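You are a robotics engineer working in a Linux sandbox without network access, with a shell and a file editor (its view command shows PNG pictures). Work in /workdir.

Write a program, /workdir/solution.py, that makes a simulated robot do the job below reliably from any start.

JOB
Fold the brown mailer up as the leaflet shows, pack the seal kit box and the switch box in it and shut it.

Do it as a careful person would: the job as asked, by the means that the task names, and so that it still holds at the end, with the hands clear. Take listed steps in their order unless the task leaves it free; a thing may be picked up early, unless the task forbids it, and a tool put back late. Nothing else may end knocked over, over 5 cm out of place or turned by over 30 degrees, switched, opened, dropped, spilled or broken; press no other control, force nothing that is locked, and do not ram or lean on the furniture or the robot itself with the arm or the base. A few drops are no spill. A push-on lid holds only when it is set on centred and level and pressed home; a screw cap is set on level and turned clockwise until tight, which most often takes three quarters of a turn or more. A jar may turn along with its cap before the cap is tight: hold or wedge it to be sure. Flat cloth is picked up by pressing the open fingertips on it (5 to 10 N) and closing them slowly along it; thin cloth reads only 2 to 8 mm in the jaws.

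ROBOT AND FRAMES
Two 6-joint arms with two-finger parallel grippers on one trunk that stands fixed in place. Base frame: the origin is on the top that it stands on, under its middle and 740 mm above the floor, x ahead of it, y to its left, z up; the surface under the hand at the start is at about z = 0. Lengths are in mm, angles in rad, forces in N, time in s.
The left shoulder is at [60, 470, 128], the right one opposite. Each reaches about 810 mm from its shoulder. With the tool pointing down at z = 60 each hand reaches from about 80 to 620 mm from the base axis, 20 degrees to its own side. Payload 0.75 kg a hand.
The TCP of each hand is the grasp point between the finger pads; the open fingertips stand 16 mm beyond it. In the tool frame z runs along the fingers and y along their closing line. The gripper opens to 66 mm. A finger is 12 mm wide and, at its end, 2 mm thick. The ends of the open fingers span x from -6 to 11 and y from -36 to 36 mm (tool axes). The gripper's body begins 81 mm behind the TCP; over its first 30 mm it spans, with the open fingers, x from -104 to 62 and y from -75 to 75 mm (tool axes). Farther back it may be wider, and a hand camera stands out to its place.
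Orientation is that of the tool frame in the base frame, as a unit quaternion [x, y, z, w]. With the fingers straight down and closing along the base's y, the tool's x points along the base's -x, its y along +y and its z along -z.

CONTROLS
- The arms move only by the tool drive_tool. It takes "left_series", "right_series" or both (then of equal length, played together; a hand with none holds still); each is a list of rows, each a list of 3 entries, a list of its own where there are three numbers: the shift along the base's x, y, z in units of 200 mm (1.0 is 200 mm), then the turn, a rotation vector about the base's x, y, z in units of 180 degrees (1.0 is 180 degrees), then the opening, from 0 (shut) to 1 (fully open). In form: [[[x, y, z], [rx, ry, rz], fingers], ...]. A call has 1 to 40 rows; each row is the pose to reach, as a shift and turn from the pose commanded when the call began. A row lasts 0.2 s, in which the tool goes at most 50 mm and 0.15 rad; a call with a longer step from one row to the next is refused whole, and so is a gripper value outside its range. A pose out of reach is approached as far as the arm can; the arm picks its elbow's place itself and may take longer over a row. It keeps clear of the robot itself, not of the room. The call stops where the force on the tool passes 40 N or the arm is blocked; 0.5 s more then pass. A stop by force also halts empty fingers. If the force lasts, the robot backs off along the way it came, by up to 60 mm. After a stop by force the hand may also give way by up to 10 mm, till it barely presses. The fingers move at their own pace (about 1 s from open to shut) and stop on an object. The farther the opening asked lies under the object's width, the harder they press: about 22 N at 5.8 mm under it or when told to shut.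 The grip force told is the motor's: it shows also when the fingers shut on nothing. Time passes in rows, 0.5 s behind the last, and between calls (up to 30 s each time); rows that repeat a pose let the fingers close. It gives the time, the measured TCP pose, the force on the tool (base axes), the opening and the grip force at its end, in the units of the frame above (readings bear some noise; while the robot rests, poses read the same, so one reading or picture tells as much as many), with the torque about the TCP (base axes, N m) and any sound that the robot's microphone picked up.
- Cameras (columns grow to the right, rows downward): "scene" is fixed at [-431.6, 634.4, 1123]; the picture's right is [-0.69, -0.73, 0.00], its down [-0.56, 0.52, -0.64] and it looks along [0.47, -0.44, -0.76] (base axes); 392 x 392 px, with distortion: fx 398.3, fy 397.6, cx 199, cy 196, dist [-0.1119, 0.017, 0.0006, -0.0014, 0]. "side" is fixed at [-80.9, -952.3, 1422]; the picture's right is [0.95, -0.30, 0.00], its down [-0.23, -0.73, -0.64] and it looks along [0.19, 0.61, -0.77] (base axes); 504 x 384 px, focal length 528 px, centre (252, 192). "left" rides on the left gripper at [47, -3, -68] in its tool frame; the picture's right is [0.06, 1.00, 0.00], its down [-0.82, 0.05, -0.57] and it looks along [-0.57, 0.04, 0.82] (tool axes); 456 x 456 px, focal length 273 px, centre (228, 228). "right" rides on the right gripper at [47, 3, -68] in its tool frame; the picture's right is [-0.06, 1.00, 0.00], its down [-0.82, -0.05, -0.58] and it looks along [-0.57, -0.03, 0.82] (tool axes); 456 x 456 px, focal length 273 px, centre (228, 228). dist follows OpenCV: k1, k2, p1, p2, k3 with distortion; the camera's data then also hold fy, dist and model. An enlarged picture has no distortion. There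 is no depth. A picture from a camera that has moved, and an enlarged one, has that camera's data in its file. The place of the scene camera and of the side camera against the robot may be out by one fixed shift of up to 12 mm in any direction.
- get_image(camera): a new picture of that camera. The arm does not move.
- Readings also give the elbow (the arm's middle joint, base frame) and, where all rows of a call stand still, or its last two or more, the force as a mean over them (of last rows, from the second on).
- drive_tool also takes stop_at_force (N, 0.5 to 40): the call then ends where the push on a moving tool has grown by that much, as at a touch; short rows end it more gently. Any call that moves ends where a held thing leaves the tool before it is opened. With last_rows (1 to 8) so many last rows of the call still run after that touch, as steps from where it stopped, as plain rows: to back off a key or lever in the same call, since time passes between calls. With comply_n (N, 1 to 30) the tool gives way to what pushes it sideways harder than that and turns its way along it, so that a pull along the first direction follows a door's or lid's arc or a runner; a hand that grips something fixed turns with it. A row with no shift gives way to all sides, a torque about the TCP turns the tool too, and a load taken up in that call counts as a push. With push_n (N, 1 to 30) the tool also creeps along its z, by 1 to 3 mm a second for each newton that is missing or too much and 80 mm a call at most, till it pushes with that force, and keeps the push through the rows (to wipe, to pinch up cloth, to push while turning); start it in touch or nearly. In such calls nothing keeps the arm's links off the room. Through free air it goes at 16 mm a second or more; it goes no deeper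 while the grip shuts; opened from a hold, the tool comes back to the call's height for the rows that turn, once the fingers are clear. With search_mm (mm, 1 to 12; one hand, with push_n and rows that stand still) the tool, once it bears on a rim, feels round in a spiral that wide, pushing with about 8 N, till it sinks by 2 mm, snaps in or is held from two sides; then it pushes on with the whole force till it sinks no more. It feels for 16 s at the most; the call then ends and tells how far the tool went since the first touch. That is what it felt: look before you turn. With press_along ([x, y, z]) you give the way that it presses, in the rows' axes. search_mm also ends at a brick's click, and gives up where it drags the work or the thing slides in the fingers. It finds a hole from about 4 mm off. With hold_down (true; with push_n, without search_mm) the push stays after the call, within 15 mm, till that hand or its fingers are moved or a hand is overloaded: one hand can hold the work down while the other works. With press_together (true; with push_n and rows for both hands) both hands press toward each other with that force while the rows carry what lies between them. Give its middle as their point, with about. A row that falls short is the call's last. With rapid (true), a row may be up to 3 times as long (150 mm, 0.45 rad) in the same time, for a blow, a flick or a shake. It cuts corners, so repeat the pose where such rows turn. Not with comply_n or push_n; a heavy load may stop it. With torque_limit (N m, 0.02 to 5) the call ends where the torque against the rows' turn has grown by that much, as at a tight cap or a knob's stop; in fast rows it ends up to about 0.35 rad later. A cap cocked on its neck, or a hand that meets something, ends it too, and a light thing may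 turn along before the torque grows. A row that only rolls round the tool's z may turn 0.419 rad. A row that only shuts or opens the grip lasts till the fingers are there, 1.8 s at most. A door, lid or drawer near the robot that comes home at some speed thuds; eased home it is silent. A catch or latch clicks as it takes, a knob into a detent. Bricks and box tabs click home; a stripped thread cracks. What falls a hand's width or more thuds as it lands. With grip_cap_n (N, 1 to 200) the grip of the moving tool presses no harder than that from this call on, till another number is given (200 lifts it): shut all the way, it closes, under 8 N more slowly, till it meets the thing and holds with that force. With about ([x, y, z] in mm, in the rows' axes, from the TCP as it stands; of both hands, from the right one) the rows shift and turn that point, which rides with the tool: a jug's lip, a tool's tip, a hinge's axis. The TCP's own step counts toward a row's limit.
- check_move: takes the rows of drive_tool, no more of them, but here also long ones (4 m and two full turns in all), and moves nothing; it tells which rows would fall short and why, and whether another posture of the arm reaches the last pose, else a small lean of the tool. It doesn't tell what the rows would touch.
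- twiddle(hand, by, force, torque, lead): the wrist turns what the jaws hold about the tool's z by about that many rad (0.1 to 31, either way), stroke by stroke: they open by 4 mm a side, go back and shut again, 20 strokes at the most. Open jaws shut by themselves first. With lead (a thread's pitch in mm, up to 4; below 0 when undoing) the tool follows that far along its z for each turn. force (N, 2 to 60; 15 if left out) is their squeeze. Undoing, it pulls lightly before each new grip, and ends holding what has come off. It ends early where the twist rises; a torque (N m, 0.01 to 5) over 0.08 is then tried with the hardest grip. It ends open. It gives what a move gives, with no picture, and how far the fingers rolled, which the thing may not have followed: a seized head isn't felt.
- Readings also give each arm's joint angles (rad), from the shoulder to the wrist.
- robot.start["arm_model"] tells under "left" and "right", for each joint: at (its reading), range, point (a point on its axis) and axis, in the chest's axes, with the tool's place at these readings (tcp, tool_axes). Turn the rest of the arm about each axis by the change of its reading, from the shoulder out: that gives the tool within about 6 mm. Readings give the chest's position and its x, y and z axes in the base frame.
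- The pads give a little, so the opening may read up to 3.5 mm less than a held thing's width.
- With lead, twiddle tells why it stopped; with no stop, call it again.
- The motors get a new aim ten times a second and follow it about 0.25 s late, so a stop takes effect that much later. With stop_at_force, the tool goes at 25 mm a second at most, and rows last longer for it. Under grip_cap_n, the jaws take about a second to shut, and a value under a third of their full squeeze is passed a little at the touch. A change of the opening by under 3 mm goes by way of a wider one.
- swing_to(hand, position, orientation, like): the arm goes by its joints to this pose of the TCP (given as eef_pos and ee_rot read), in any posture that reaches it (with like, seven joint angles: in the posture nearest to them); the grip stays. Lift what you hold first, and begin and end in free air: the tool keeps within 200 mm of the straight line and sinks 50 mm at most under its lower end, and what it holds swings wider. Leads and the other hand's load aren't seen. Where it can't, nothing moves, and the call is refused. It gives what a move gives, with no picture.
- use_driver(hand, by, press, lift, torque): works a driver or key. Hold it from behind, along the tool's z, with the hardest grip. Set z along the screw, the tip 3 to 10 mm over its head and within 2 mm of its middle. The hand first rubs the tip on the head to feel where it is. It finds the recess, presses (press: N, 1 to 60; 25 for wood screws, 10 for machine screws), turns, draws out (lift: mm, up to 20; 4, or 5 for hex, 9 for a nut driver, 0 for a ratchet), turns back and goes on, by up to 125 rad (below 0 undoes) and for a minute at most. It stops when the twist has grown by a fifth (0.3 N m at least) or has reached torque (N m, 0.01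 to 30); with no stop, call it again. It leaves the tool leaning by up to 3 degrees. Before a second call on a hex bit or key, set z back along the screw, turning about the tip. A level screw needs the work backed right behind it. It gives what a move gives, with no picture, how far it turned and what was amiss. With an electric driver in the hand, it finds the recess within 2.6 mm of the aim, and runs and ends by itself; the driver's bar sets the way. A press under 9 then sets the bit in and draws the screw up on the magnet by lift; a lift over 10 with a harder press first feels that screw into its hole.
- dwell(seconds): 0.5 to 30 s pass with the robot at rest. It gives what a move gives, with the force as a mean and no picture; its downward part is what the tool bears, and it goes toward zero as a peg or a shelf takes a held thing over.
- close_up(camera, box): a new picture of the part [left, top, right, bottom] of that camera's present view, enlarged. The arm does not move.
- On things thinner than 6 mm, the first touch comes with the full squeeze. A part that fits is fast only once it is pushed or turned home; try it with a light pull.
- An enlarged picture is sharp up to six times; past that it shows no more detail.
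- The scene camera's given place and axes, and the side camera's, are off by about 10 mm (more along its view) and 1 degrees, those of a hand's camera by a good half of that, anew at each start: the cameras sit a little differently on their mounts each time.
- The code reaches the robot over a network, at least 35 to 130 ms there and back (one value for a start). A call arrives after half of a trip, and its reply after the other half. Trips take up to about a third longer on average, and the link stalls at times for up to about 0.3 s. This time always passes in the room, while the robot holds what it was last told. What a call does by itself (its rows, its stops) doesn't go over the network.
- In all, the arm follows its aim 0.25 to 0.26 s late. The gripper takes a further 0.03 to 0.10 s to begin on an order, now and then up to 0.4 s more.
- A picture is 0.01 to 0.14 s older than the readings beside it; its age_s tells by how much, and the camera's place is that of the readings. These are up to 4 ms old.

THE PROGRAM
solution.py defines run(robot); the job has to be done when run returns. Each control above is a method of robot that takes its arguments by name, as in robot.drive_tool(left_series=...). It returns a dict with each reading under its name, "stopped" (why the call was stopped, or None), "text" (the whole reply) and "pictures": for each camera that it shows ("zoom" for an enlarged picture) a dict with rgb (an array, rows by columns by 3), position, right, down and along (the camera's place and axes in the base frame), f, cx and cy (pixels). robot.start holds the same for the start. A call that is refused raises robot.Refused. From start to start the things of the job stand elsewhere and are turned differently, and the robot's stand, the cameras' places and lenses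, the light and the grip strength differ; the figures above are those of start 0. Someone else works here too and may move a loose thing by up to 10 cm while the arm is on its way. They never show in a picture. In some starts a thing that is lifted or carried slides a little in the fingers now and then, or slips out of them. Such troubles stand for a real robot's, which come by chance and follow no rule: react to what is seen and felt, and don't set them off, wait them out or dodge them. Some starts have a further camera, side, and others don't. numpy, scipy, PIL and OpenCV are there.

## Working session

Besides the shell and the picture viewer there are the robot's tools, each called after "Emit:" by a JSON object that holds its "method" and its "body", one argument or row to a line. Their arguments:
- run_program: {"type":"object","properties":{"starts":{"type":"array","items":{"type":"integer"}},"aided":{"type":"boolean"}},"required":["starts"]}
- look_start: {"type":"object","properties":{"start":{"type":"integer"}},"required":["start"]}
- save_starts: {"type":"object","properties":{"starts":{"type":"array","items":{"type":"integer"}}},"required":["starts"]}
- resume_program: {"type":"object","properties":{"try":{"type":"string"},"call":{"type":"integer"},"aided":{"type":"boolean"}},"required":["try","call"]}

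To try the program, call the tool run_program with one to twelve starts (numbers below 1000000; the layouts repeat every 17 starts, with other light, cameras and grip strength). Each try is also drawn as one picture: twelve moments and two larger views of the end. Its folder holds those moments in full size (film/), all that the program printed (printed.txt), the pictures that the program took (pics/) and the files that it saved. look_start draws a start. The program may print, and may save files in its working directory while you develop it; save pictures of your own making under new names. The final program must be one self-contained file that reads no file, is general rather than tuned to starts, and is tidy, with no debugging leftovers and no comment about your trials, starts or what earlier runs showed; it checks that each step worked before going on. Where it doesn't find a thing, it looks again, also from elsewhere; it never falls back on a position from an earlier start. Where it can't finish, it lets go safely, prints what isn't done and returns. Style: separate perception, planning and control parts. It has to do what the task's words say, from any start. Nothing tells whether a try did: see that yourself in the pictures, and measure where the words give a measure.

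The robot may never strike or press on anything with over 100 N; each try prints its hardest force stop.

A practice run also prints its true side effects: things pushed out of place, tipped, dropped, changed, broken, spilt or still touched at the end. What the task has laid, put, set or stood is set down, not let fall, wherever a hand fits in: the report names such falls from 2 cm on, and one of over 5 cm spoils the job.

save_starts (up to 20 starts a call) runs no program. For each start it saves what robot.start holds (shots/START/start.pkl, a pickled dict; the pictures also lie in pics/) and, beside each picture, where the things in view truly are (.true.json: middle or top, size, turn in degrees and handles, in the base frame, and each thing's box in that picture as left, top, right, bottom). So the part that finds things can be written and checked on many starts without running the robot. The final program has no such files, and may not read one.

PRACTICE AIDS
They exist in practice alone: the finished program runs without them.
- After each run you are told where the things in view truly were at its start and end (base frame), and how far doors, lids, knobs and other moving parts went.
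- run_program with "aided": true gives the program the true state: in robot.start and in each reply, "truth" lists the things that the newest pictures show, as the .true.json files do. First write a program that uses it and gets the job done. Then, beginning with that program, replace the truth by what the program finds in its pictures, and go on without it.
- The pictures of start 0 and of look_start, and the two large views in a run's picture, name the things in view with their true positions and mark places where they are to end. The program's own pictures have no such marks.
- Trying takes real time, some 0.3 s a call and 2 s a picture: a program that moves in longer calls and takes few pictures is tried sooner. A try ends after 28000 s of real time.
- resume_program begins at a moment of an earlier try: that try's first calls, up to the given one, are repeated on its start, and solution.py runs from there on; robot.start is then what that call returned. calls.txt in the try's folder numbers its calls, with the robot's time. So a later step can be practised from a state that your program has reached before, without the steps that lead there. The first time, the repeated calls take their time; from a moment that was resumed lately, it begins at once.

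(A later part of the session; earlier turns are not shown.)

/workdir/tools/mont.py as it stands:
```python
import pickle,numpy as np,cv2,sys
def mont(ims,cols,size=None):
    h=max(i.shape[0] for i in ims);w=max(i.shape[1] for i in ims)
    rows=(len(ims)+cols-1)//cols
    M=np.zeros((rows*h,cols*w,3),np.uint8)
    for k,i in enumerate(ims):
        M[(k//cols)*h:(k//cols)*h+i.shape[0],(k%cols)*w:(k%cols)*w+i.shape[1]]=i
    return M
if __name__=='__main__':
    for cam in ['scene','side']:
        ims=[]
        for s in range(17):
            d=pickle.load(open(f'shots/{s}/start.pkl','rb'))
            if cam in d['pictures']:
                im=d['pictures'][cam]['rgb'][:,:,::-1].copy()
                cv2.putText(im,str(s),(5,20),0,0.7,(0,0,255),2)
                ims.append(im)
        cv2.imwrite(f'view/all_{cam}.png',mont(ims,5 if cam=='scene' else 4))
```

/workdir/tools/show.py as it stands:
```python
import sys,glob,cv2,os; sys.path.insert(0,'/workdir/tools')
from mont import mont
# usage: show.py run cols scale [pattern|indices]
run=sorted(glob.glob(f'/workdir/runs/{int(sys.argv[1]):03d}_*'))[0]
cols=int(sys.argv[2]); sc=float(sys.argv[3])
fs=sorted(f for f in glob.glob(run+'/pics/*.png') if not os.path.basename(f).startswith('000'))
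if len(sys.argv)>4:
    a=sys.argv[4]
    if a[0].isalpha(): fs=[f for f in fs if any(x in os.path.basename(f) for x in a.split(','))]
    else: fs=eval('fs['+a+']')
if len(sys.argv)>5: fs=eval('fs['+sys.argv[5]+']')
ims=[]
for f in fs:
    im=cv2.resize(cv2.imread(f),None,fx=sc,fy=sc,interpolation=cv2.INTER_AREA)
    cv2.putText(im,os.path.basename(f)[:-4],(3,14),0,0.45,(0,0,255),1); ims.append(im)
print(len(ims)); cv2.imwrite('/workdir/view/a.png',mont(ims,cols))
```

Emit:
{"method": "run_program", "body": {
  "starts": [11,4],
  "aided": true
}}

```text
start 11: the program crashed; ended at 20 s after 14 calls; force stops 0; side effects: sp box is still touched; picture: runs/010_start11/film.png
truly, at the start (base frame, mm): brown mailer middle [149.0, 117.0, 2.0], turned -73.0 degrees; seal kit box middle [509.0, -143.0, 10.0], turned 15.0 degrees; brown mailer inside top [153.0, 118.0, 3.0], turned -73.0 degrees; switch box middle [363.0, -149.0, 11.0], turned 144.0 degrees; brown mailer lid middle [330.0, 173.0, 2.0], turned to -0.0 degrees (shut 90.0, open 0.0); brown mailer back wall middle [240.0, 146.0, 2.0], turned to -0.0 degrees (shut 90.0, open 0.0); brown mailer tuck flap middle [416.0, 200.0, 2.0], turned to -0.0 degrees (shut 90.0, open 0.0); brown mailer left lid wing middle [297.0, 281.0, 2.0], turned to 0.0 degrees (shut 90.0, open 0.0); brown mailer right lid wing middle [364.0, 66.0, 2.0], turned to 0.0 degrees (shut 90.0, open 0.0); brown mailer left back ear middle [202.0, 262.0, 2.0], turned to 0.0 degrees (shut 90.0, open 0.0); brown mailer right back ear middle [275.0, 28.0, 2.0], turned to 0.0 degrees (shut 90.0, open 0.0); mailer leaflet middle [542.0, 269.0, 133.0], turned -80.0 degrees; brown mailer left outer wall middle [110.0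, 244.0, 2.0], turned to 0.0 degrees (shut 90.0, open 0.0); brown mailer right outer wall middle [188.0, -9.0, 2.0], turned to 0.0 degrees (shut 90.0, open 0.0); brown mailer left wall top middle [98.0, 279.0, 2.0], turned to 0.0 degrees (shut 90.0, open 0.0); brown mailer right wall top middle [200.0, -45.0, 2.0], turned to 0.0 degrees (shut 90.0, open 0.0)
truly, at the end (base frame, mm): brown mailer middle [149.0, 118.0, 2.0], turned -72.0 degrees; seal kit box middle [509.0, -143.0, 10.0], turned 15.0 degrees; brown mailer inside top [153.0, 119.0, 3.0], turned -72.0 degrees; switch box middle [363.0, -149.0, 11.0], turned 144.0 degrees; brown mailer right back ear middle [276.0, 30.0, 2.0], turned to 0.8 degrees (shut 90.0, open 0.0); brown mailer left outer wall middle [109.0, 244.0, 2.0], turned to 0.0 degrees (shut 90.0, open 0.0); brown mailer left back ear middle [202.0, 263.0, 2.0], turned to 0.0 degrees (shut 90.0, open 0.0); brown mailer left wall top middle [98.0, 280.0, 2.0], turned to -0.0 degrees (shut 90.0, open 0.0); brown mailer right outer wall middle [189.0, -8.0, 2.0], turned to -0.0 degrees (shut 90.0, open 0.0); brown mailer back wall middle [240.0, 147.0, 2.0], turned to 0.0 degrees (shut 90.0, open 0.0); brown mailer right wall top middle [201.0, -44.0, 2.0], turned to -0.0 degrees (shut 90.0, open 0.0); brown mailer right lid wing middle [364.0, 68.0, 2.0], turned to -0.0 degrees (shut 90.0, open 0.0); brown mailer left inner wall middle [87.0, 315.0, 2.0], turned to -0.0 degrees (shut 90.0, open 0.0); brown mailer left front ear middle [22.0, 206.0, 2.0], turned to 0.0 degrees (shut 90.0, open 0.0); brown mailer right inner wall middle [212.0, -79.0, 2.0], turned to -0.0 degrees (shut 90.0, open 0.0); brown mailer left lid wing middle [296.0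, 283.0, 2.0], turned to 0.0 degrees (shut 90.0, open 0.0)
truly, parts that move: brown mailer lid turns from 90 (shut) to 0 (open) degrees: -0 at the start, -0 to -0 on the way, -0 at the end; brown mailer back wall turns from 90 (shut) to 0 (open) degrees: -0 at the start, -0 to -0 on the way, 0 at the end; brown mailer tuck flap turns from 90 (shut) to 0 (open) degrees: -0 at the start, -0 to -0 on the way, -0 at the end; brown mailer left lid wing turns from 90 (shut) to 0 (open) degrees: 0 at the start, 0 to 0 on the way, 0 at the end; brown mailer right lid wing turns from 90 (shut) to 0 (open) degrees: 0 at the start, 0 to 0 on the way, -0 at the end; brown mailer left back ear turns from 90 (shut) to 0 (open) degrees: 0 at the start, 0 to 0 on the way, 0 at the end; brown mailer right back ear turns from 90 (shut) to 0 (open) degrees: 0 at the start, 0 to 0.8 on the way, 0.8 at the end; brown mailer left outer wall turns from 90 (shut) to 0 (open) degrees: 0 at the start, 0 to 0 on the way, 0 at the end
Traceback (most recent call last):
  File "solution.py", line 220, in run
    B.drive({'right':[(W(u,vh-r*np.cos(ar),r*np.sin(ar)),RR(tilt-rot*a*.8))]},pt=F,step=4); st('Ra%d'%a,'right',F)
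    ~~~~~~~^^^^^^^^^^^^^^^^^^^^^^^^^^^^^^^^^^^^^^^^^^^^^^^^^^^^^^^^^^^^^^^^^^^^^^^^^^^^^^^
  File "solution.py", line 163, in drive
    c=a.step(a.joints(P,R)); L.append([((c[0]-p0)/200).tolist(),(rv(c[1]@R0.T)/np.pi).tolist(),float(g)])
             ~~~~~~~~^^^^^
  File "solution.py", line 119, in joints
    if q is None: raise ValueError('out of reach %s %s'%(s.h,P))
                  ^^^^^^^^^^^^^^^^^^^^^^^^^^^^^^^^^^^^^^^^^^^^^^
ValueError: out of reach right [267.6  47.3  42.1]

start 4: the program ran to its end; ended at 51 s after 36 calls; force stops 0; side effects: sp box is still touched; picture: runs/010_start4/film.png
truly, at the start (base frame, mm): brown mailer middle [162.0, 155.0, 2.0], turned -86.0 degrees; seal kit box middle [463.0, -213.0, 10.0], turned 146.0 degrees; brown mailer inside top [166.0, 155.0, 3.0], turned -86.0 degrees; switch box middle [209.0, -170.0, 11.0], turned -57.0 degrees; brown mailer lid middle [351.0, 169.0, 2.0], turned to -0.0 degrees (shut 90.0, open 0.0); brown mailer tuck flap middle [441.0, 176.0, 2.0], turned to -0.0 degrees (shut 90.0, open 0.0); brown mailer right lid wing middle [360.0, 57.0, 2.0], turned to 0.0 degrees (shut 90.0, open 0.0); mailer leaflet middle [592.0, 127.0, 133.0], turned -91.0 degrees; brown mailer left lid wing middle [343.0, 281.0, 2.0], turned to 0.0 degrees (shut 90.0, open 0.0); brown mailer back wall middle [257.0, 162.0, 2.0], turned to -0.0 degrees (shut 90.0, open 0.0); brown mailer right back ear middle [265.0, 40.0, 2.0], turned to 0.0 degrees (shut 90.0, open 0.0); brown mailer left back ear middle [247.0, 284.0, 2.0], turned to 0.0 degrees (shut 90.0, open 0.0); brown mailer right inner wall middle [177.0, -51.0, 2.0], turned to 0.0 degrees (shut 90.0, open 0.0); brown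 mailer right wall top middle [175.0, -15.0, 2.0], turned to 0.0 degrees (shut 90.0, open 0.0); brown mailer right outer wall middle [172.0, 23.0, 2.0], turned to 0.0 degrees (shut 90.0, open 0.0); brown mailer left outer wall middle [152.0, 287.0, 2.0], turned to 0.0 degrees (shut 90.0, open 0.0)
truly, at the end (base frame, mm): brown mailer middle [164.0, 156.0, 2.0], turned -84.0 degrees; seal kit box middle [463.0, -213.0, 10.0], turned 146.0 degrees; brown mailer inside top [168.0, 157.0, 3.0], turned -84.0 degrees; switch box middle [209.0, -170.0, 11.0], turned -57.0 degrees; brown mailer left outer wall middle [150.0, 288.0, 2.0], turned to 0.0 degrees (shut 90.0, open 0.0); brown mailer left back ear middle [245.0, 288.0, 2.0], turned to 0.0 degrees (shut 90.0, open 0.0); brown mailer right back ear middle [271.0, 44.0, 2.0], turned to 0.3 degrees (shut 90.0, open 0.0); brown mailer left wall top middle [146.0, 325.0, 2.0], turned to -0.0 degrees (shut 90.0, open 0.0); brown mailer back wall middle [259.0, 166.0, 2.0], turned to 0.0 degrees (shut 90.0, open 0.0); brown mailer right outer wall middle [178.0, 24.0, 2.0], turned to 0.0 degrees (shut 90.0, open 0.0); brown mailer right wall top middle [182.0, -13.0, 2.0], turned to -0.0 degrees (shut 90.0, open 0.0); brown mailer left inner wall middle [143.0, 362.0, 2.0], turned to -0.0 degrees (shut 90.0, open 0.0); brown mailer right inner wall middle [186.0, -49.0, 2.0], turned to -0.0 degrees (shut 90.0, open 0.0); brown mailer left front ear middle [58.0, 268.0, 2.0], turned to 0.0 degrees (shut 90.0, open 0.0); brown mailer right lid wing middle [365.0, 64.0, 2.0], turned to -0.0 degrees (shut 90.0, open 0.0); brown mailer left lid wing middle [341.0, 288.0, 2.0], turned to 0.0 degrees (shut 90.0, open 0.0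)
truly, parts that move: brown mailer lid turns from 90 (shut) to 0 (open) degrees: -0 at the start, -0 to -0 on the way, -0 at the end; brown mailer tuck flap turns from 90 (shut) to 0 (open) degrees: -0 at the start, -0 to -0 on the way, -0 at the end; brown mailer right lid wing turns from 90 (shut) to 0 (open) degrees: 0 at the start, 0 to 0 on the way, -0 at the end; brown mailer left lid wing turns from 90 (shut) to 0 (open) degrees: 0 at the start, 0 to 0 on the way, 0 at the end; brown mailer back wall turns from 90 (shut) to 0 (open) degrees: -0 at the start, -0 to -0 on the way, 0 at the end; brown mailer right back ear turns from 90 (shut) to 0 (open) degrees: 0 at the start, 0 to 1.4 on the way, 0.3 at the end; brown mailer left back ear turns from 90 (shut) to 0 (open) degrees: 0 at the start, 0 to 0 on the way, 0 at the end; brown mailer right inner wall turns from 90 (shut) to 0 (open) degrees: 0 at the start, 0 to 0 on the way, -0 at the end
```

```bash
cd /workdir; cat runs/010*/log.txt; python3 tools/show.py 10 6 0.55
```

```text
8 Lf [38.3 87.1  3.2] [ 1. -4. 12.] M[149, 117, 2] -73 t0 
== tilt 15 90
13 R [  89.5 -156.9    1.7] [0. 2. 0.] M[149, 118, 2] -73 t0 
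16 in [  91.7 -150.9    1.7] [  6. -12.  -0.] M[149, 118, 2] -72 t0 rbe=0.4
17 Ra8 [  82.3 -139.3    9.9] [-3. -6. -1.] M[149, 118, 2] -72 t0 rbe=0.8
18 Ra16 [  79.8 -136.9   16.9] [-3. -7. -0.] M[149, 118, 2] -72 t0 rbe=0.8
19 Ra24 [  80.5 -135.5   22.9] [-3. -8. -1.] M[149, 118, 2] -72 t0 rbe=0.8
20 Ra32 [  80.3 -132.4   28.2] [ -4. -10.  -2.] M[149, 118, 2] -72 t0 rbe=0.8
7 Lf [38.  86.3  2.1] [-0. -4.  8.] M[162, 155, 2] -86 t0 
== tilt 10 90
13 R [  90.4 -156.7    1. ] [1. 2. 1.] M[162, 155, 2] -86 t0 
16 in [  88.3 -148.7    2.7] [  1. -15.  -1.] M[164, 156, 2] -84 t0 rbe=1.4
17 Ra8 [  77.4 -138.7   12.7] [-0.  1. -1.] M[164, 156, 2] -84 t0 rbe=0.8
18 Ra16 [  77.6 -136.3   20.7] [ 0. -2. -3.] M[164, 156, 2] -84 t0 rbe=0.8
19 Ra24 [  78.1 -135.9   24.1] [-2. -7.  0.] M[164, 156, 2] -84 t0 rbe=0.8
20 Ra32 [  79.1 -133.7   28.5] [-3. -7.  0.] M[164, 156, 2] -84 t0 rbe=0.8
21 Ra40 [  79.  -129.7   34.1] [-4. -7. -1.] M[164, 156, 2] -84 t0 rbe=0.8
22 Ra50 [  80.4 -125.3   39.7] [-2. -8. -1.] M[164, 156, 2] -84 t0 rbe=0.8
24 rel [  81.9 -154.9   66.6] [2. 7. 1.] M[164, 156, 2] -84 t0 rbe=0.8
27 dwell [  81.4 -155.9   67.2] [ 3.  6. -0.] M[164, 156, 2] -84 t0 rbe=0.8
31 dwell [  81.4 -155.8   67.6] [2. 5. 1.] M[164, 156, 2] -84 t0 rbe=0.8
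== tilt 10 90
33 R [  91.  -156.4    2.1] [0. 1. 1.] M[164, 156, 2] -84 t0 rbe=0.8
36 in [  78.  -136.9    5. ] [-0.  0. -3.] M[164, 156, 2] -84 t0 rbe=0.3
37 Ra8 [  77.  -137.8   12.7] [ 0. -1. -3.] M[164, 156, 2] -84 t0 rbe=0.3
38 Ra16 [  78.  -136.6   20.4] [ 1. -1. -4.] M[164, 156, 2] -84 t0 rbe=0.3
39 Ra24 [  78.1 -136.5   23.5] [-3. -8. -1.] M[164, 156, 2] -84 t0 rbe=0.3
40 Ra32 [  78.4 -133.2   28.9] [-2. -8. -1.] M[164, 156, 2] -84 t0 rbe=0.3
41 Ra40 [  79.6 -130.7   33. ] [-2. -7. -1.] M[164, 156, 2] -84 t0 rbe=0.3
42 Ra50 [  80.8 -125.5   39.2] [-4. -7. -1.] M[164, 156, 2] -84 t0 rbe=0.3
44 rel [  82.  -154.6   66.5] [3. 8. 1.] M[164, 156, 2] -84 t0 rbe=0.3
47 dwell [  81.4 -155.7   66. ] [ 2.  6. -0.] M[164, 156, 2] -84 t0 rbe=0.3
51 dwell [  82.5 -156.8   66.4] [2. 6. 1.] M[164, 156, 2] -84 t0 rbe=0.3
2
```

```bash
cd /workdir; ls; ls dev tools runs; cat dev/base.py dev/kin.py dev/ctl.py; cat dev/blank.py
```

```text
cal.pkl
dev
fits.pkl
pics
runs
shots
solution.py
start0
tools
view
dev:
base.py
blank.py
cal.py
ctl.py
e1.py
e2.py
e3.py
e4.py
kin.py

runs:
002_start4
003_start4
004_start4
005_start11
005_start4
005_start8
006_start11
006_start4
007_start4
008_start11
009_start11
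010_start11
010_start4

tools:
kfit.py
lib.py
mk.sh
mont.py
pnp.py
show.py
summ.py
t1.py
t2.py
t3.py
t4.py
t5.py
t6.py
import numpy as np, cv2, json, pickle, time
from scipy.spatial.transform import Rotation as Rot
np.set_printoptions(precision=1,suppress=True,linewidth=160)
def unit(v):
    v=np.asarray(v,float); return v/np.linalg.norm(v)
def frame(z,y):
    z=unit(z); y=np.asarray(y,float); y=unit(y-z*(y@z)); return np.column_stack([np.cross(y,z),y,z])
def rv(R): return Rot.from_matrix(R).as_rotvec()
def rm(v): return Rot.from_rotvec(v).as_matrix()
def proj(p,P):
    d=np.array(P,float)-p['position']
    z=d@p['along']; return np.stack([p['cx']+p['f']*(d@p['right'])/z, p['cy']+p['f']*(d@p['down'])/z],-1)
def things(r):
    t=r.get('truth') or []
    if isinstance(t,dict): t=t['things']
    return {x['name'].replace('brown mailer ',''):x for x in t}
class Bot:
    def __init__(s,robot):
        s.r=robot; s.last=robot.start; s.cmd={}; s.g={}; s.log=[]
        for h in ('left','right'):
            s.cmd[h]=s.pose(h); s.g[h]=1.0
    def pose(s,h):
        return np.array(s.last[h+'_eef_pos']),Rot.from_quat(s.last[h+'_ee_rot']).as_matrix()
    def q(s,h): return np.array(s.last[h+'_joint angles'])
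    def swing(s,h,p,R):
        s.last=s.r.swing_to(hand=h,position=[float(x) for x in p],orientation=Rot.from_matrix(R).as_quat().tolist())
        s.cmd[h]=(np.array(p,float),R); return s.last
    def drive(s,paths,step=30,astep=0.12,hold=0,**kw):
        # paths: hand -> list of (p,R,g)
        n=max(len(v) for v in paths.values())
        cur={h:(s.cmd[h][0],s.cmd[h][1],s.g[h]) for h in paths}
        rows={h:[] for h in paths}
        for i in range(n):
            tg={}
            for h,v in paths.items():
                w=v[min(i,len(v)-1)]
                tg[h]=(cur[h][0] if w[0] is None else np.array(w[0],float),cur[h][1] if w[1] is None else w[1],cur[h][2] if len(w)<3 or w[2] is None else w[2])
            k=max(1,*[int(np.ceil(max(np.linalg.norm(tg[h][0]-cur[h][0])/step,np.linalg.norm(rv(tg[h][1]@cur[h][1].T))/astep)-1e-6)) for h in paths])
            for h in paths:
                d=rv(tg[h][1]@cur[h][1].T)
                for j in range(1,k+1):
                    rows[h].append((cur[h][0]+(tg[h][0]-cur[h][0])*j/k,rm(d*j/k)@cur[h][1],tg[h][2]))
            cur=tg
        for h in paths: rows[h]+= [rows[h][-1]]*hold
        N=len(next(iter(rows.values())))
        for a in range(0,N,40):
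            args={}
            for h in paths:
                p0,R0=s.cmd[h]
                args[h+'_series']=[[((p-p0)/200).tolist(),(rv(R@R0.T)/np.pi).tolist(),float(g)] for p,R,g in rows[h][a:a+40]]
            s.last=s.r.drive_tool(**args,**kw)
            for h in paths:
                p,R,g=rows[h][a:a+40][-1]; s.cmd[h]=(p,R); s.g[h]=g
            if s.last['stopped']:
                print('STOPPED',s.last['stopped'])
                for h in paths: s.cmd[h]=s.pose(h)
                break
        return s.last
    def go(s,h,p=None,R=None,g=None,**kw): return s.drive({h:[(p,R,g)]},**kw)
    def pic(s,cam,box=None):
        if box is not None:
            H,W=s.r.start['pictures'][cam]['rgb'].shape[:2] if cam in s.r.start['pictures'] else {'scene':(392,392),'side':(384,504)}.get(cam,(456,456))
            box=[np.clip(box[0],0,W-10),np.clip(box[1],0,H-10),np.clip(box[2],10,W),np.clip(box[3],10,H)]
        r=s.r.get_image(camera=cam) if box is None else s.r.close_up(camera=cam,box=[int(round(x)) for x in box])
        s.lastpic=r
        return r['pictures']['zoom' if box is not None else cam]
SIDE={'left':-1.0,'right':1.0}
def rotx(a): c,s=np.cos(a),np.sin(a); return np.array([[1,0,0],[0,c,-s],[0,s,c]])
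def roty(a): c,s=np.cos(a),np.sin(a); return np.array([[c,0,s],[0,1,0],[-s,0,c]])
def rotz(a): c,s=np.cos(a),np.sin(a); return np.array([[c,-s,0],[s,c,0],[0,0,1]])
QLO=np.array([-3.054,-1.815,0.035,-3.054,-1.8326,-3.054]); QHI=np.array([3.054,1.2217,3.1067,3.054,2.199,3.054])
LT=199.7
def q6(q): return np.array(q)[[0,1,3,4,5,6]]
def fk_all(h,q):
    s=SIDE[h]; S=np.array([60,-470*s,128.])
    R1=rotz(s*q[0]); R2=R1@roty(q[1]); E=S+R2@[59.55,0,300]
    R3=R2@roty(q[2]); W=E+R3@[0,0,300]; R4=R3@rotz(s*q[3]); R5=R4@roty(q[4]); R6=R5@rotz(s*q[5])
    P=W+R6@[0,0,LT]
    axes=[np.array([0,0,s]),R1[:,1],R1[:,1],s*R3[:,2],R4[:,1],s*R5[:,2]]
    return P,R6,[S,S,E,W,W,W],axes
def fk(h,q): return fk_all(h,q)[:2]
def ik(h,P,R,flip=False):
    s=SIDE[h]; S=np.array([60,-470*s,128.]); W=np.asarray(P,float)-R[:,2]*LT-S
    az=np.arctan2(W[1],W[0]); r=np.hypot(W[0],W[1]); d=np.hypot(r,W[2]); a=np.hypot(59.55,300); b=300; off=np.arctan2(59.55,300)
    c=(d*d-a*a-b*b)/(2*a*b)
    if abs(c)>1: return None
    e=np.arccos(c); th=np.arctan2(r,W[2])-np.arctan2(b*np.sin(e),a+b*np.cos(e))
    q1,q2=th-off,e+off
    M=(rotz(az)@roty(q1+q2)).T@R
    q4=np.arccos(np.clip(M[2,2],-1,1)); q3=np.arctan2(M[1,2],M[0,2]); q5=np.arctan2(M[2,1],-M[2,0])
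    if flip: q4=-q4; q3=q3-np.pi*np.sign(q3); q5=q5-np.pi*np.sign(q5)
    return np.array([s*az,q1,q2,s*q3,q4,s*q5])
def margin(q): return -1 if q is None else float(min((q-QLO).min(),(QHI-q).min()))
COMP=1/np.array([130,490,600,42,100,20])
def log(*a):
    with open('log.txt','a') as f: print(*a,file=f)
def gtorque(h,q):
    P,R,pts,ax=fk_all(h,q); S,E,W=pts[0],pts[2],pts[3]
    ms=[(0.79,(S+E)/2+(E-S)*0.2,1),(0.32,E+(W-E)*.35,2),(0.41,E+(W-E)*.84,3),(0.115,W+R[:,2]*47,4),(0.42,W+R@[-34,0,95],5),(0.18,W+R@[0,0,145],5)]
    tau=np.zeros(6)
    for m,c,k in ms:
        for j in range(k+1): tau[j]+=ax[j]@np.cross((c-pts[j])/1000,[0,0,-9.81*m])
    return tau
SAG=np.radians([0,.21,.118,.4,.35,0]); FR0=np.radians([.2,.6,.3,.2,.28,.28]); FR1=np.radians([0,.082,.08,0,0,0])
TIP=np.array([2.5,0,16.])
class Arm:
    def __init__(s,h,x):
        s.h=h; s.x=np.array(x); s.S=np.array([60,-470*SIDE[h],0]); s.sg=np.zeros(6); s.g=1.0; s.bias=np.zeros(6); s.load=np.zeros(3)
    def true(s,q):
        P,R=fk(s.h,q+s.x[:6]); Rb=rm(s.x[12:15]); return s.S+Rb@(P-s.S)+s.x[15:18],Rb@R
    def joints(s,P,R):
        Rb=rm(s.x[12:15]); q=ik(s.h,Rb.T@(P-s.x[15:18]-s.S)+s.S,Rb.T@R)
        if q is None: raise ValueError('out of reach %s %s'%(s.h,P))
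        if (margin(q-s.x[:6])<0 or q[4]-s.x[4]<0.2) and not getattr(s,'warned',0)%10: log('LIMIT',s.h,P,q)
        if margin(q-s.x[:6])<0 or q[4]-s.x[4]<0.2: s.warned=getattr(s,'warned',0)+1
        return q-s.x[:6]
    def ff(s,q):
        G=gtorque(s.h,q); return q-SAG*G+s.sg*(FR0+FR1*np.abs(G))+s.bias
    def step(s,q):
        P,R,pts,ax=fk_all(s.h,q+s.x[:6]); P=P+R@TIP
        b=np.array([a@np.cross((P-p)/1000,s.load) for p,a in zip(pts,ax)])*COMP
        d=q+b-s.qd-s.bias; s.bias=b; s.sg=np.clip(s.sg+d/np.radians(.08),-1,1); s.qd=q; return fk(s.h,s.ff(q))
class Rig:
    def __init__(s,robot,cal):
        s.hist=[]; s.r=robot; s.last=robot.start; s.A={h:Arm(h,cal[h]) for h in SIDE}
        for h,a in s.A.items(): a.qd=s.q(h); a.cmd=fk(h,a.ff(a.qd)); a.des=a.true(a.qd)
    def q(s,h): return q6(s.last[h+'_joint angles'])
    def pose(s,h): return s.A[h].true(s.q(h))
    def tip(s,h,pt=TIP): P,R=s.pose(h); return P+R@pt
    def force(s,h): return np.array(s.last[h+'_wrist_force'])
    def swing(s,h,p,R,pt=TIP):
        a=s.A[h]; P=np.array(p,float)-R@pt; q=a.joints(P,R); a.qd=s.q(h); c=a.step(q); qc=a.ff(q)
        s.last=s.r.swing_to(hand=h,position=c[0].tolist(),orientation=Rot.from_matrix(c[1]).as_quat().tolist(),like=[qc[0],qc[1],0,*qc[2:]])
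        a.cmd=c; a.des=(P,R)
    def drive(s,paths,step=20,astep=0.1,hold=0,pt=TIP,**kw):
        n=max(len(v) for v in paths.values()); pts={h:(pt[h] if isinstance(pt,dict) else pt) for h in paths}
        cur={h:(s.A[h].des[0]+s.A[h].des[1]@pts[h],s.A[h].des[1],s.A[h].g) for h in paths}
        rows={h:[] for h in paths}
        for i in range(n):
            tg={}
            for h,v in paths.items():
                w=v[min(i,len(v)-1)]
                tg[h]=(cur[h][0] if w[0] is None else np.array(w[0],float),cur[h][1] if len(w)<2 or w[1] is None else w[1],cur[h][2] if len(w)<3 or w[2] is None else w[2])
            k=max(1,*[int(np.ceil(max(np.linalg.norm(tg[h][0]-cur[h][0])/step,np.linalg.norm(rv(tg[h][1]@cur[h][1].T))/astep)-1e-6)) for h in paths])
            for h in paths:
                d=rv(tg[h][1]@cur[h][1].T)
                for j in range(1,k+1):
                    R=rm(d*j/k)@cur[h][1]; rows[h].append((cur[h][0]+(tg[h][0]-cur[h][0])*j/k-R@pts[h],R,tg[h][2]))
            cur=tg
        for h in paths: rows[h]+=[rows[h][-1]]*hold
        N=len(next(iter(rows.values())))
        for b in range(0,N,40):
            args={}; end={}
            for h in paths:
                a=s.A[h]; p0,R0=a.cmd; L=[]
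                for P,R,g in rows[h][b:b+40]:
                    c=a.step(a.joints(P,R)); L.append([((c[0]-p0)/200).tolist(),(rv(c[1]@R0.T)/np.pi).tolist(),float(g)])
                args[h+'_series']=L; a.cmd=c; a.des=(P,R); a.g=g
            s.last=s.r.drive_tool(**args,**kw)
            if s.last['stopped']:
                log('STOPPED',s.last['stopped'][:110])
                for h in paths: a=s.A[h]; a.qd=s.q(h); a.sg[:]=0; a.bias[:]=0; a.cmd=fk(h,a.qd); a.des=a.true(a.qd)
                return False
        ex=[l for l in s.last['text'].split('\n') if not l.startswith(('left','right','chest','time','stops so'))]
        if ex: log('  NOTE',ex)
        s.hist.append(dict(cmd={h:a.cmd for h,a in s.A.items()},last={k:x for k,x in s.last.items() if k not in('pictures','text','truth')}))
        return True
    def go(s,h,p=None,R=None,g=None,**kw): return s.drive({h:[(p,R,g)]},**kw)
    def pic(s,cam,box=None):
        if box is not None:
            H,W={'scene':(392,392),'side':(384,504)}.get(cam,(456,456))
            box=[np.clip(box[0],0,W-10),np.clip(box[1],0,H-10),np.clip(box[2],10,W),np.clip(box[3],10,H)]
        r=s.r.get_image(camera=cam) if box is None else s.r.close_up(camera=cam,box=[int(round(x)) for x in box])
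        s.lastpic=r
        return r['pictures']['zoom' if box is not None else cam]
    def zoom(s,cam,P,half):
        p=s.fixed[cam]; x,y=proj(p,P); w=p['f']*half/np.linalg.norm(p['position']-P)
        return s.pic(cam,[x-w,y-w,x+w,y+w])
def true_pose(T):
    A=[];Bb=[]
    ref={'brown mailer':(0,0),'back wall':(95.5,0),'lid':(189.6,0),'tuck flap':(279.7,0),'left outer wall':(0,132.4),'right outer wall':(0,-132.4),'left wall top':(0,169.9),'right wall top':(0,-169.9),'left inner wall':(0,206.5),'right inner wall':(0,-206.5),'left lid wing':(189.6,112.5),'right lid wing':(189.6,-112.5),'left back ear':(94.2,122.6),'right back ear':(94.2,-122.6),'front wall':(-95,0)}
    for k,x in ref.items():
        if k in T and T[k]['centre'][2]<3: A.append(x);Bb.append(T[k]['centre'][:2])
    if len(A)<3:
        t=T['brown mailer']; return np.r_[t['centre'][:2],0.],rotz(np.radians(t['yaw']+90))
    A=np.array(A,float);Bb=np.array(Bb,float); a=A-A.mean(0); b=Bb-Bb.mean(0)
    th=np.arctan2((a[:,0]*b[:,1]-a[:,1]*b[:,0]).sum(),(a*b).sum()); R=rotz(th)
    t=Bb.mean(0)-R[:2,:2]@A.mean(0)
    return np.array([t[0],t[1],0]),R
def short(n): return ''.join(w[0] for w in n.split()) if ' ' in n else n
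def ang(r,only=None):
    T=things(r); m=T.get('brown mailer')
    return ('M%s %s t%s '%([int(x) for x in m['centre']],int(m['yaw']),m['tilt']) if m else '')+' '.join('%s=%g'%(short(k),round(t['now'],1) if abs(t['now'])<10 else round(t['now'])) for k,t in sorted(T.items()) if 'now' in t and abs(t['now'])>0.25)
def _sym(half): return half+[(u,-v) for u,v in half[::-1]]
WING=[(132.5,87),(133,91),(138,103),(146,114.5),(157,126),(170,137),(184,145.4),(222,145.4),(242.5,87)]
EAR=[(65,95),(65,149),(67,152),(112,152),(126,128),(127,95)]
HALF=([(310,0),(310,64),(308,72),(301,79.5),(292,82.3),(249,82.3),(249,87)]+WING[::-1]+[(129.5,87),(129.5,95)]+EAR[::-1]+[(61.5,95),(61.5,166.3),(57.5,166.3),(57,239),(44,239),(43,242),(23,242),(22,239),(-22,239),(-23,242),(-43,242),(-44,239),(-57,239),(-57.5,166.3),(-61.5,166.3),(-61.5,95)]+[(-u,v) for u,v in EAR]+[(-129,95),(-129,10),(-122,7),(-119,0)])
OUT=np.array(_sym(HALF),float)
SLOTS=[np.array([(a*19.5,b*89),(a*45.5,b*89),(a*45.5,b*94.5),(a*19.5,b*94.5)]) for a in(1,-1) for b in (1,-1)]
```

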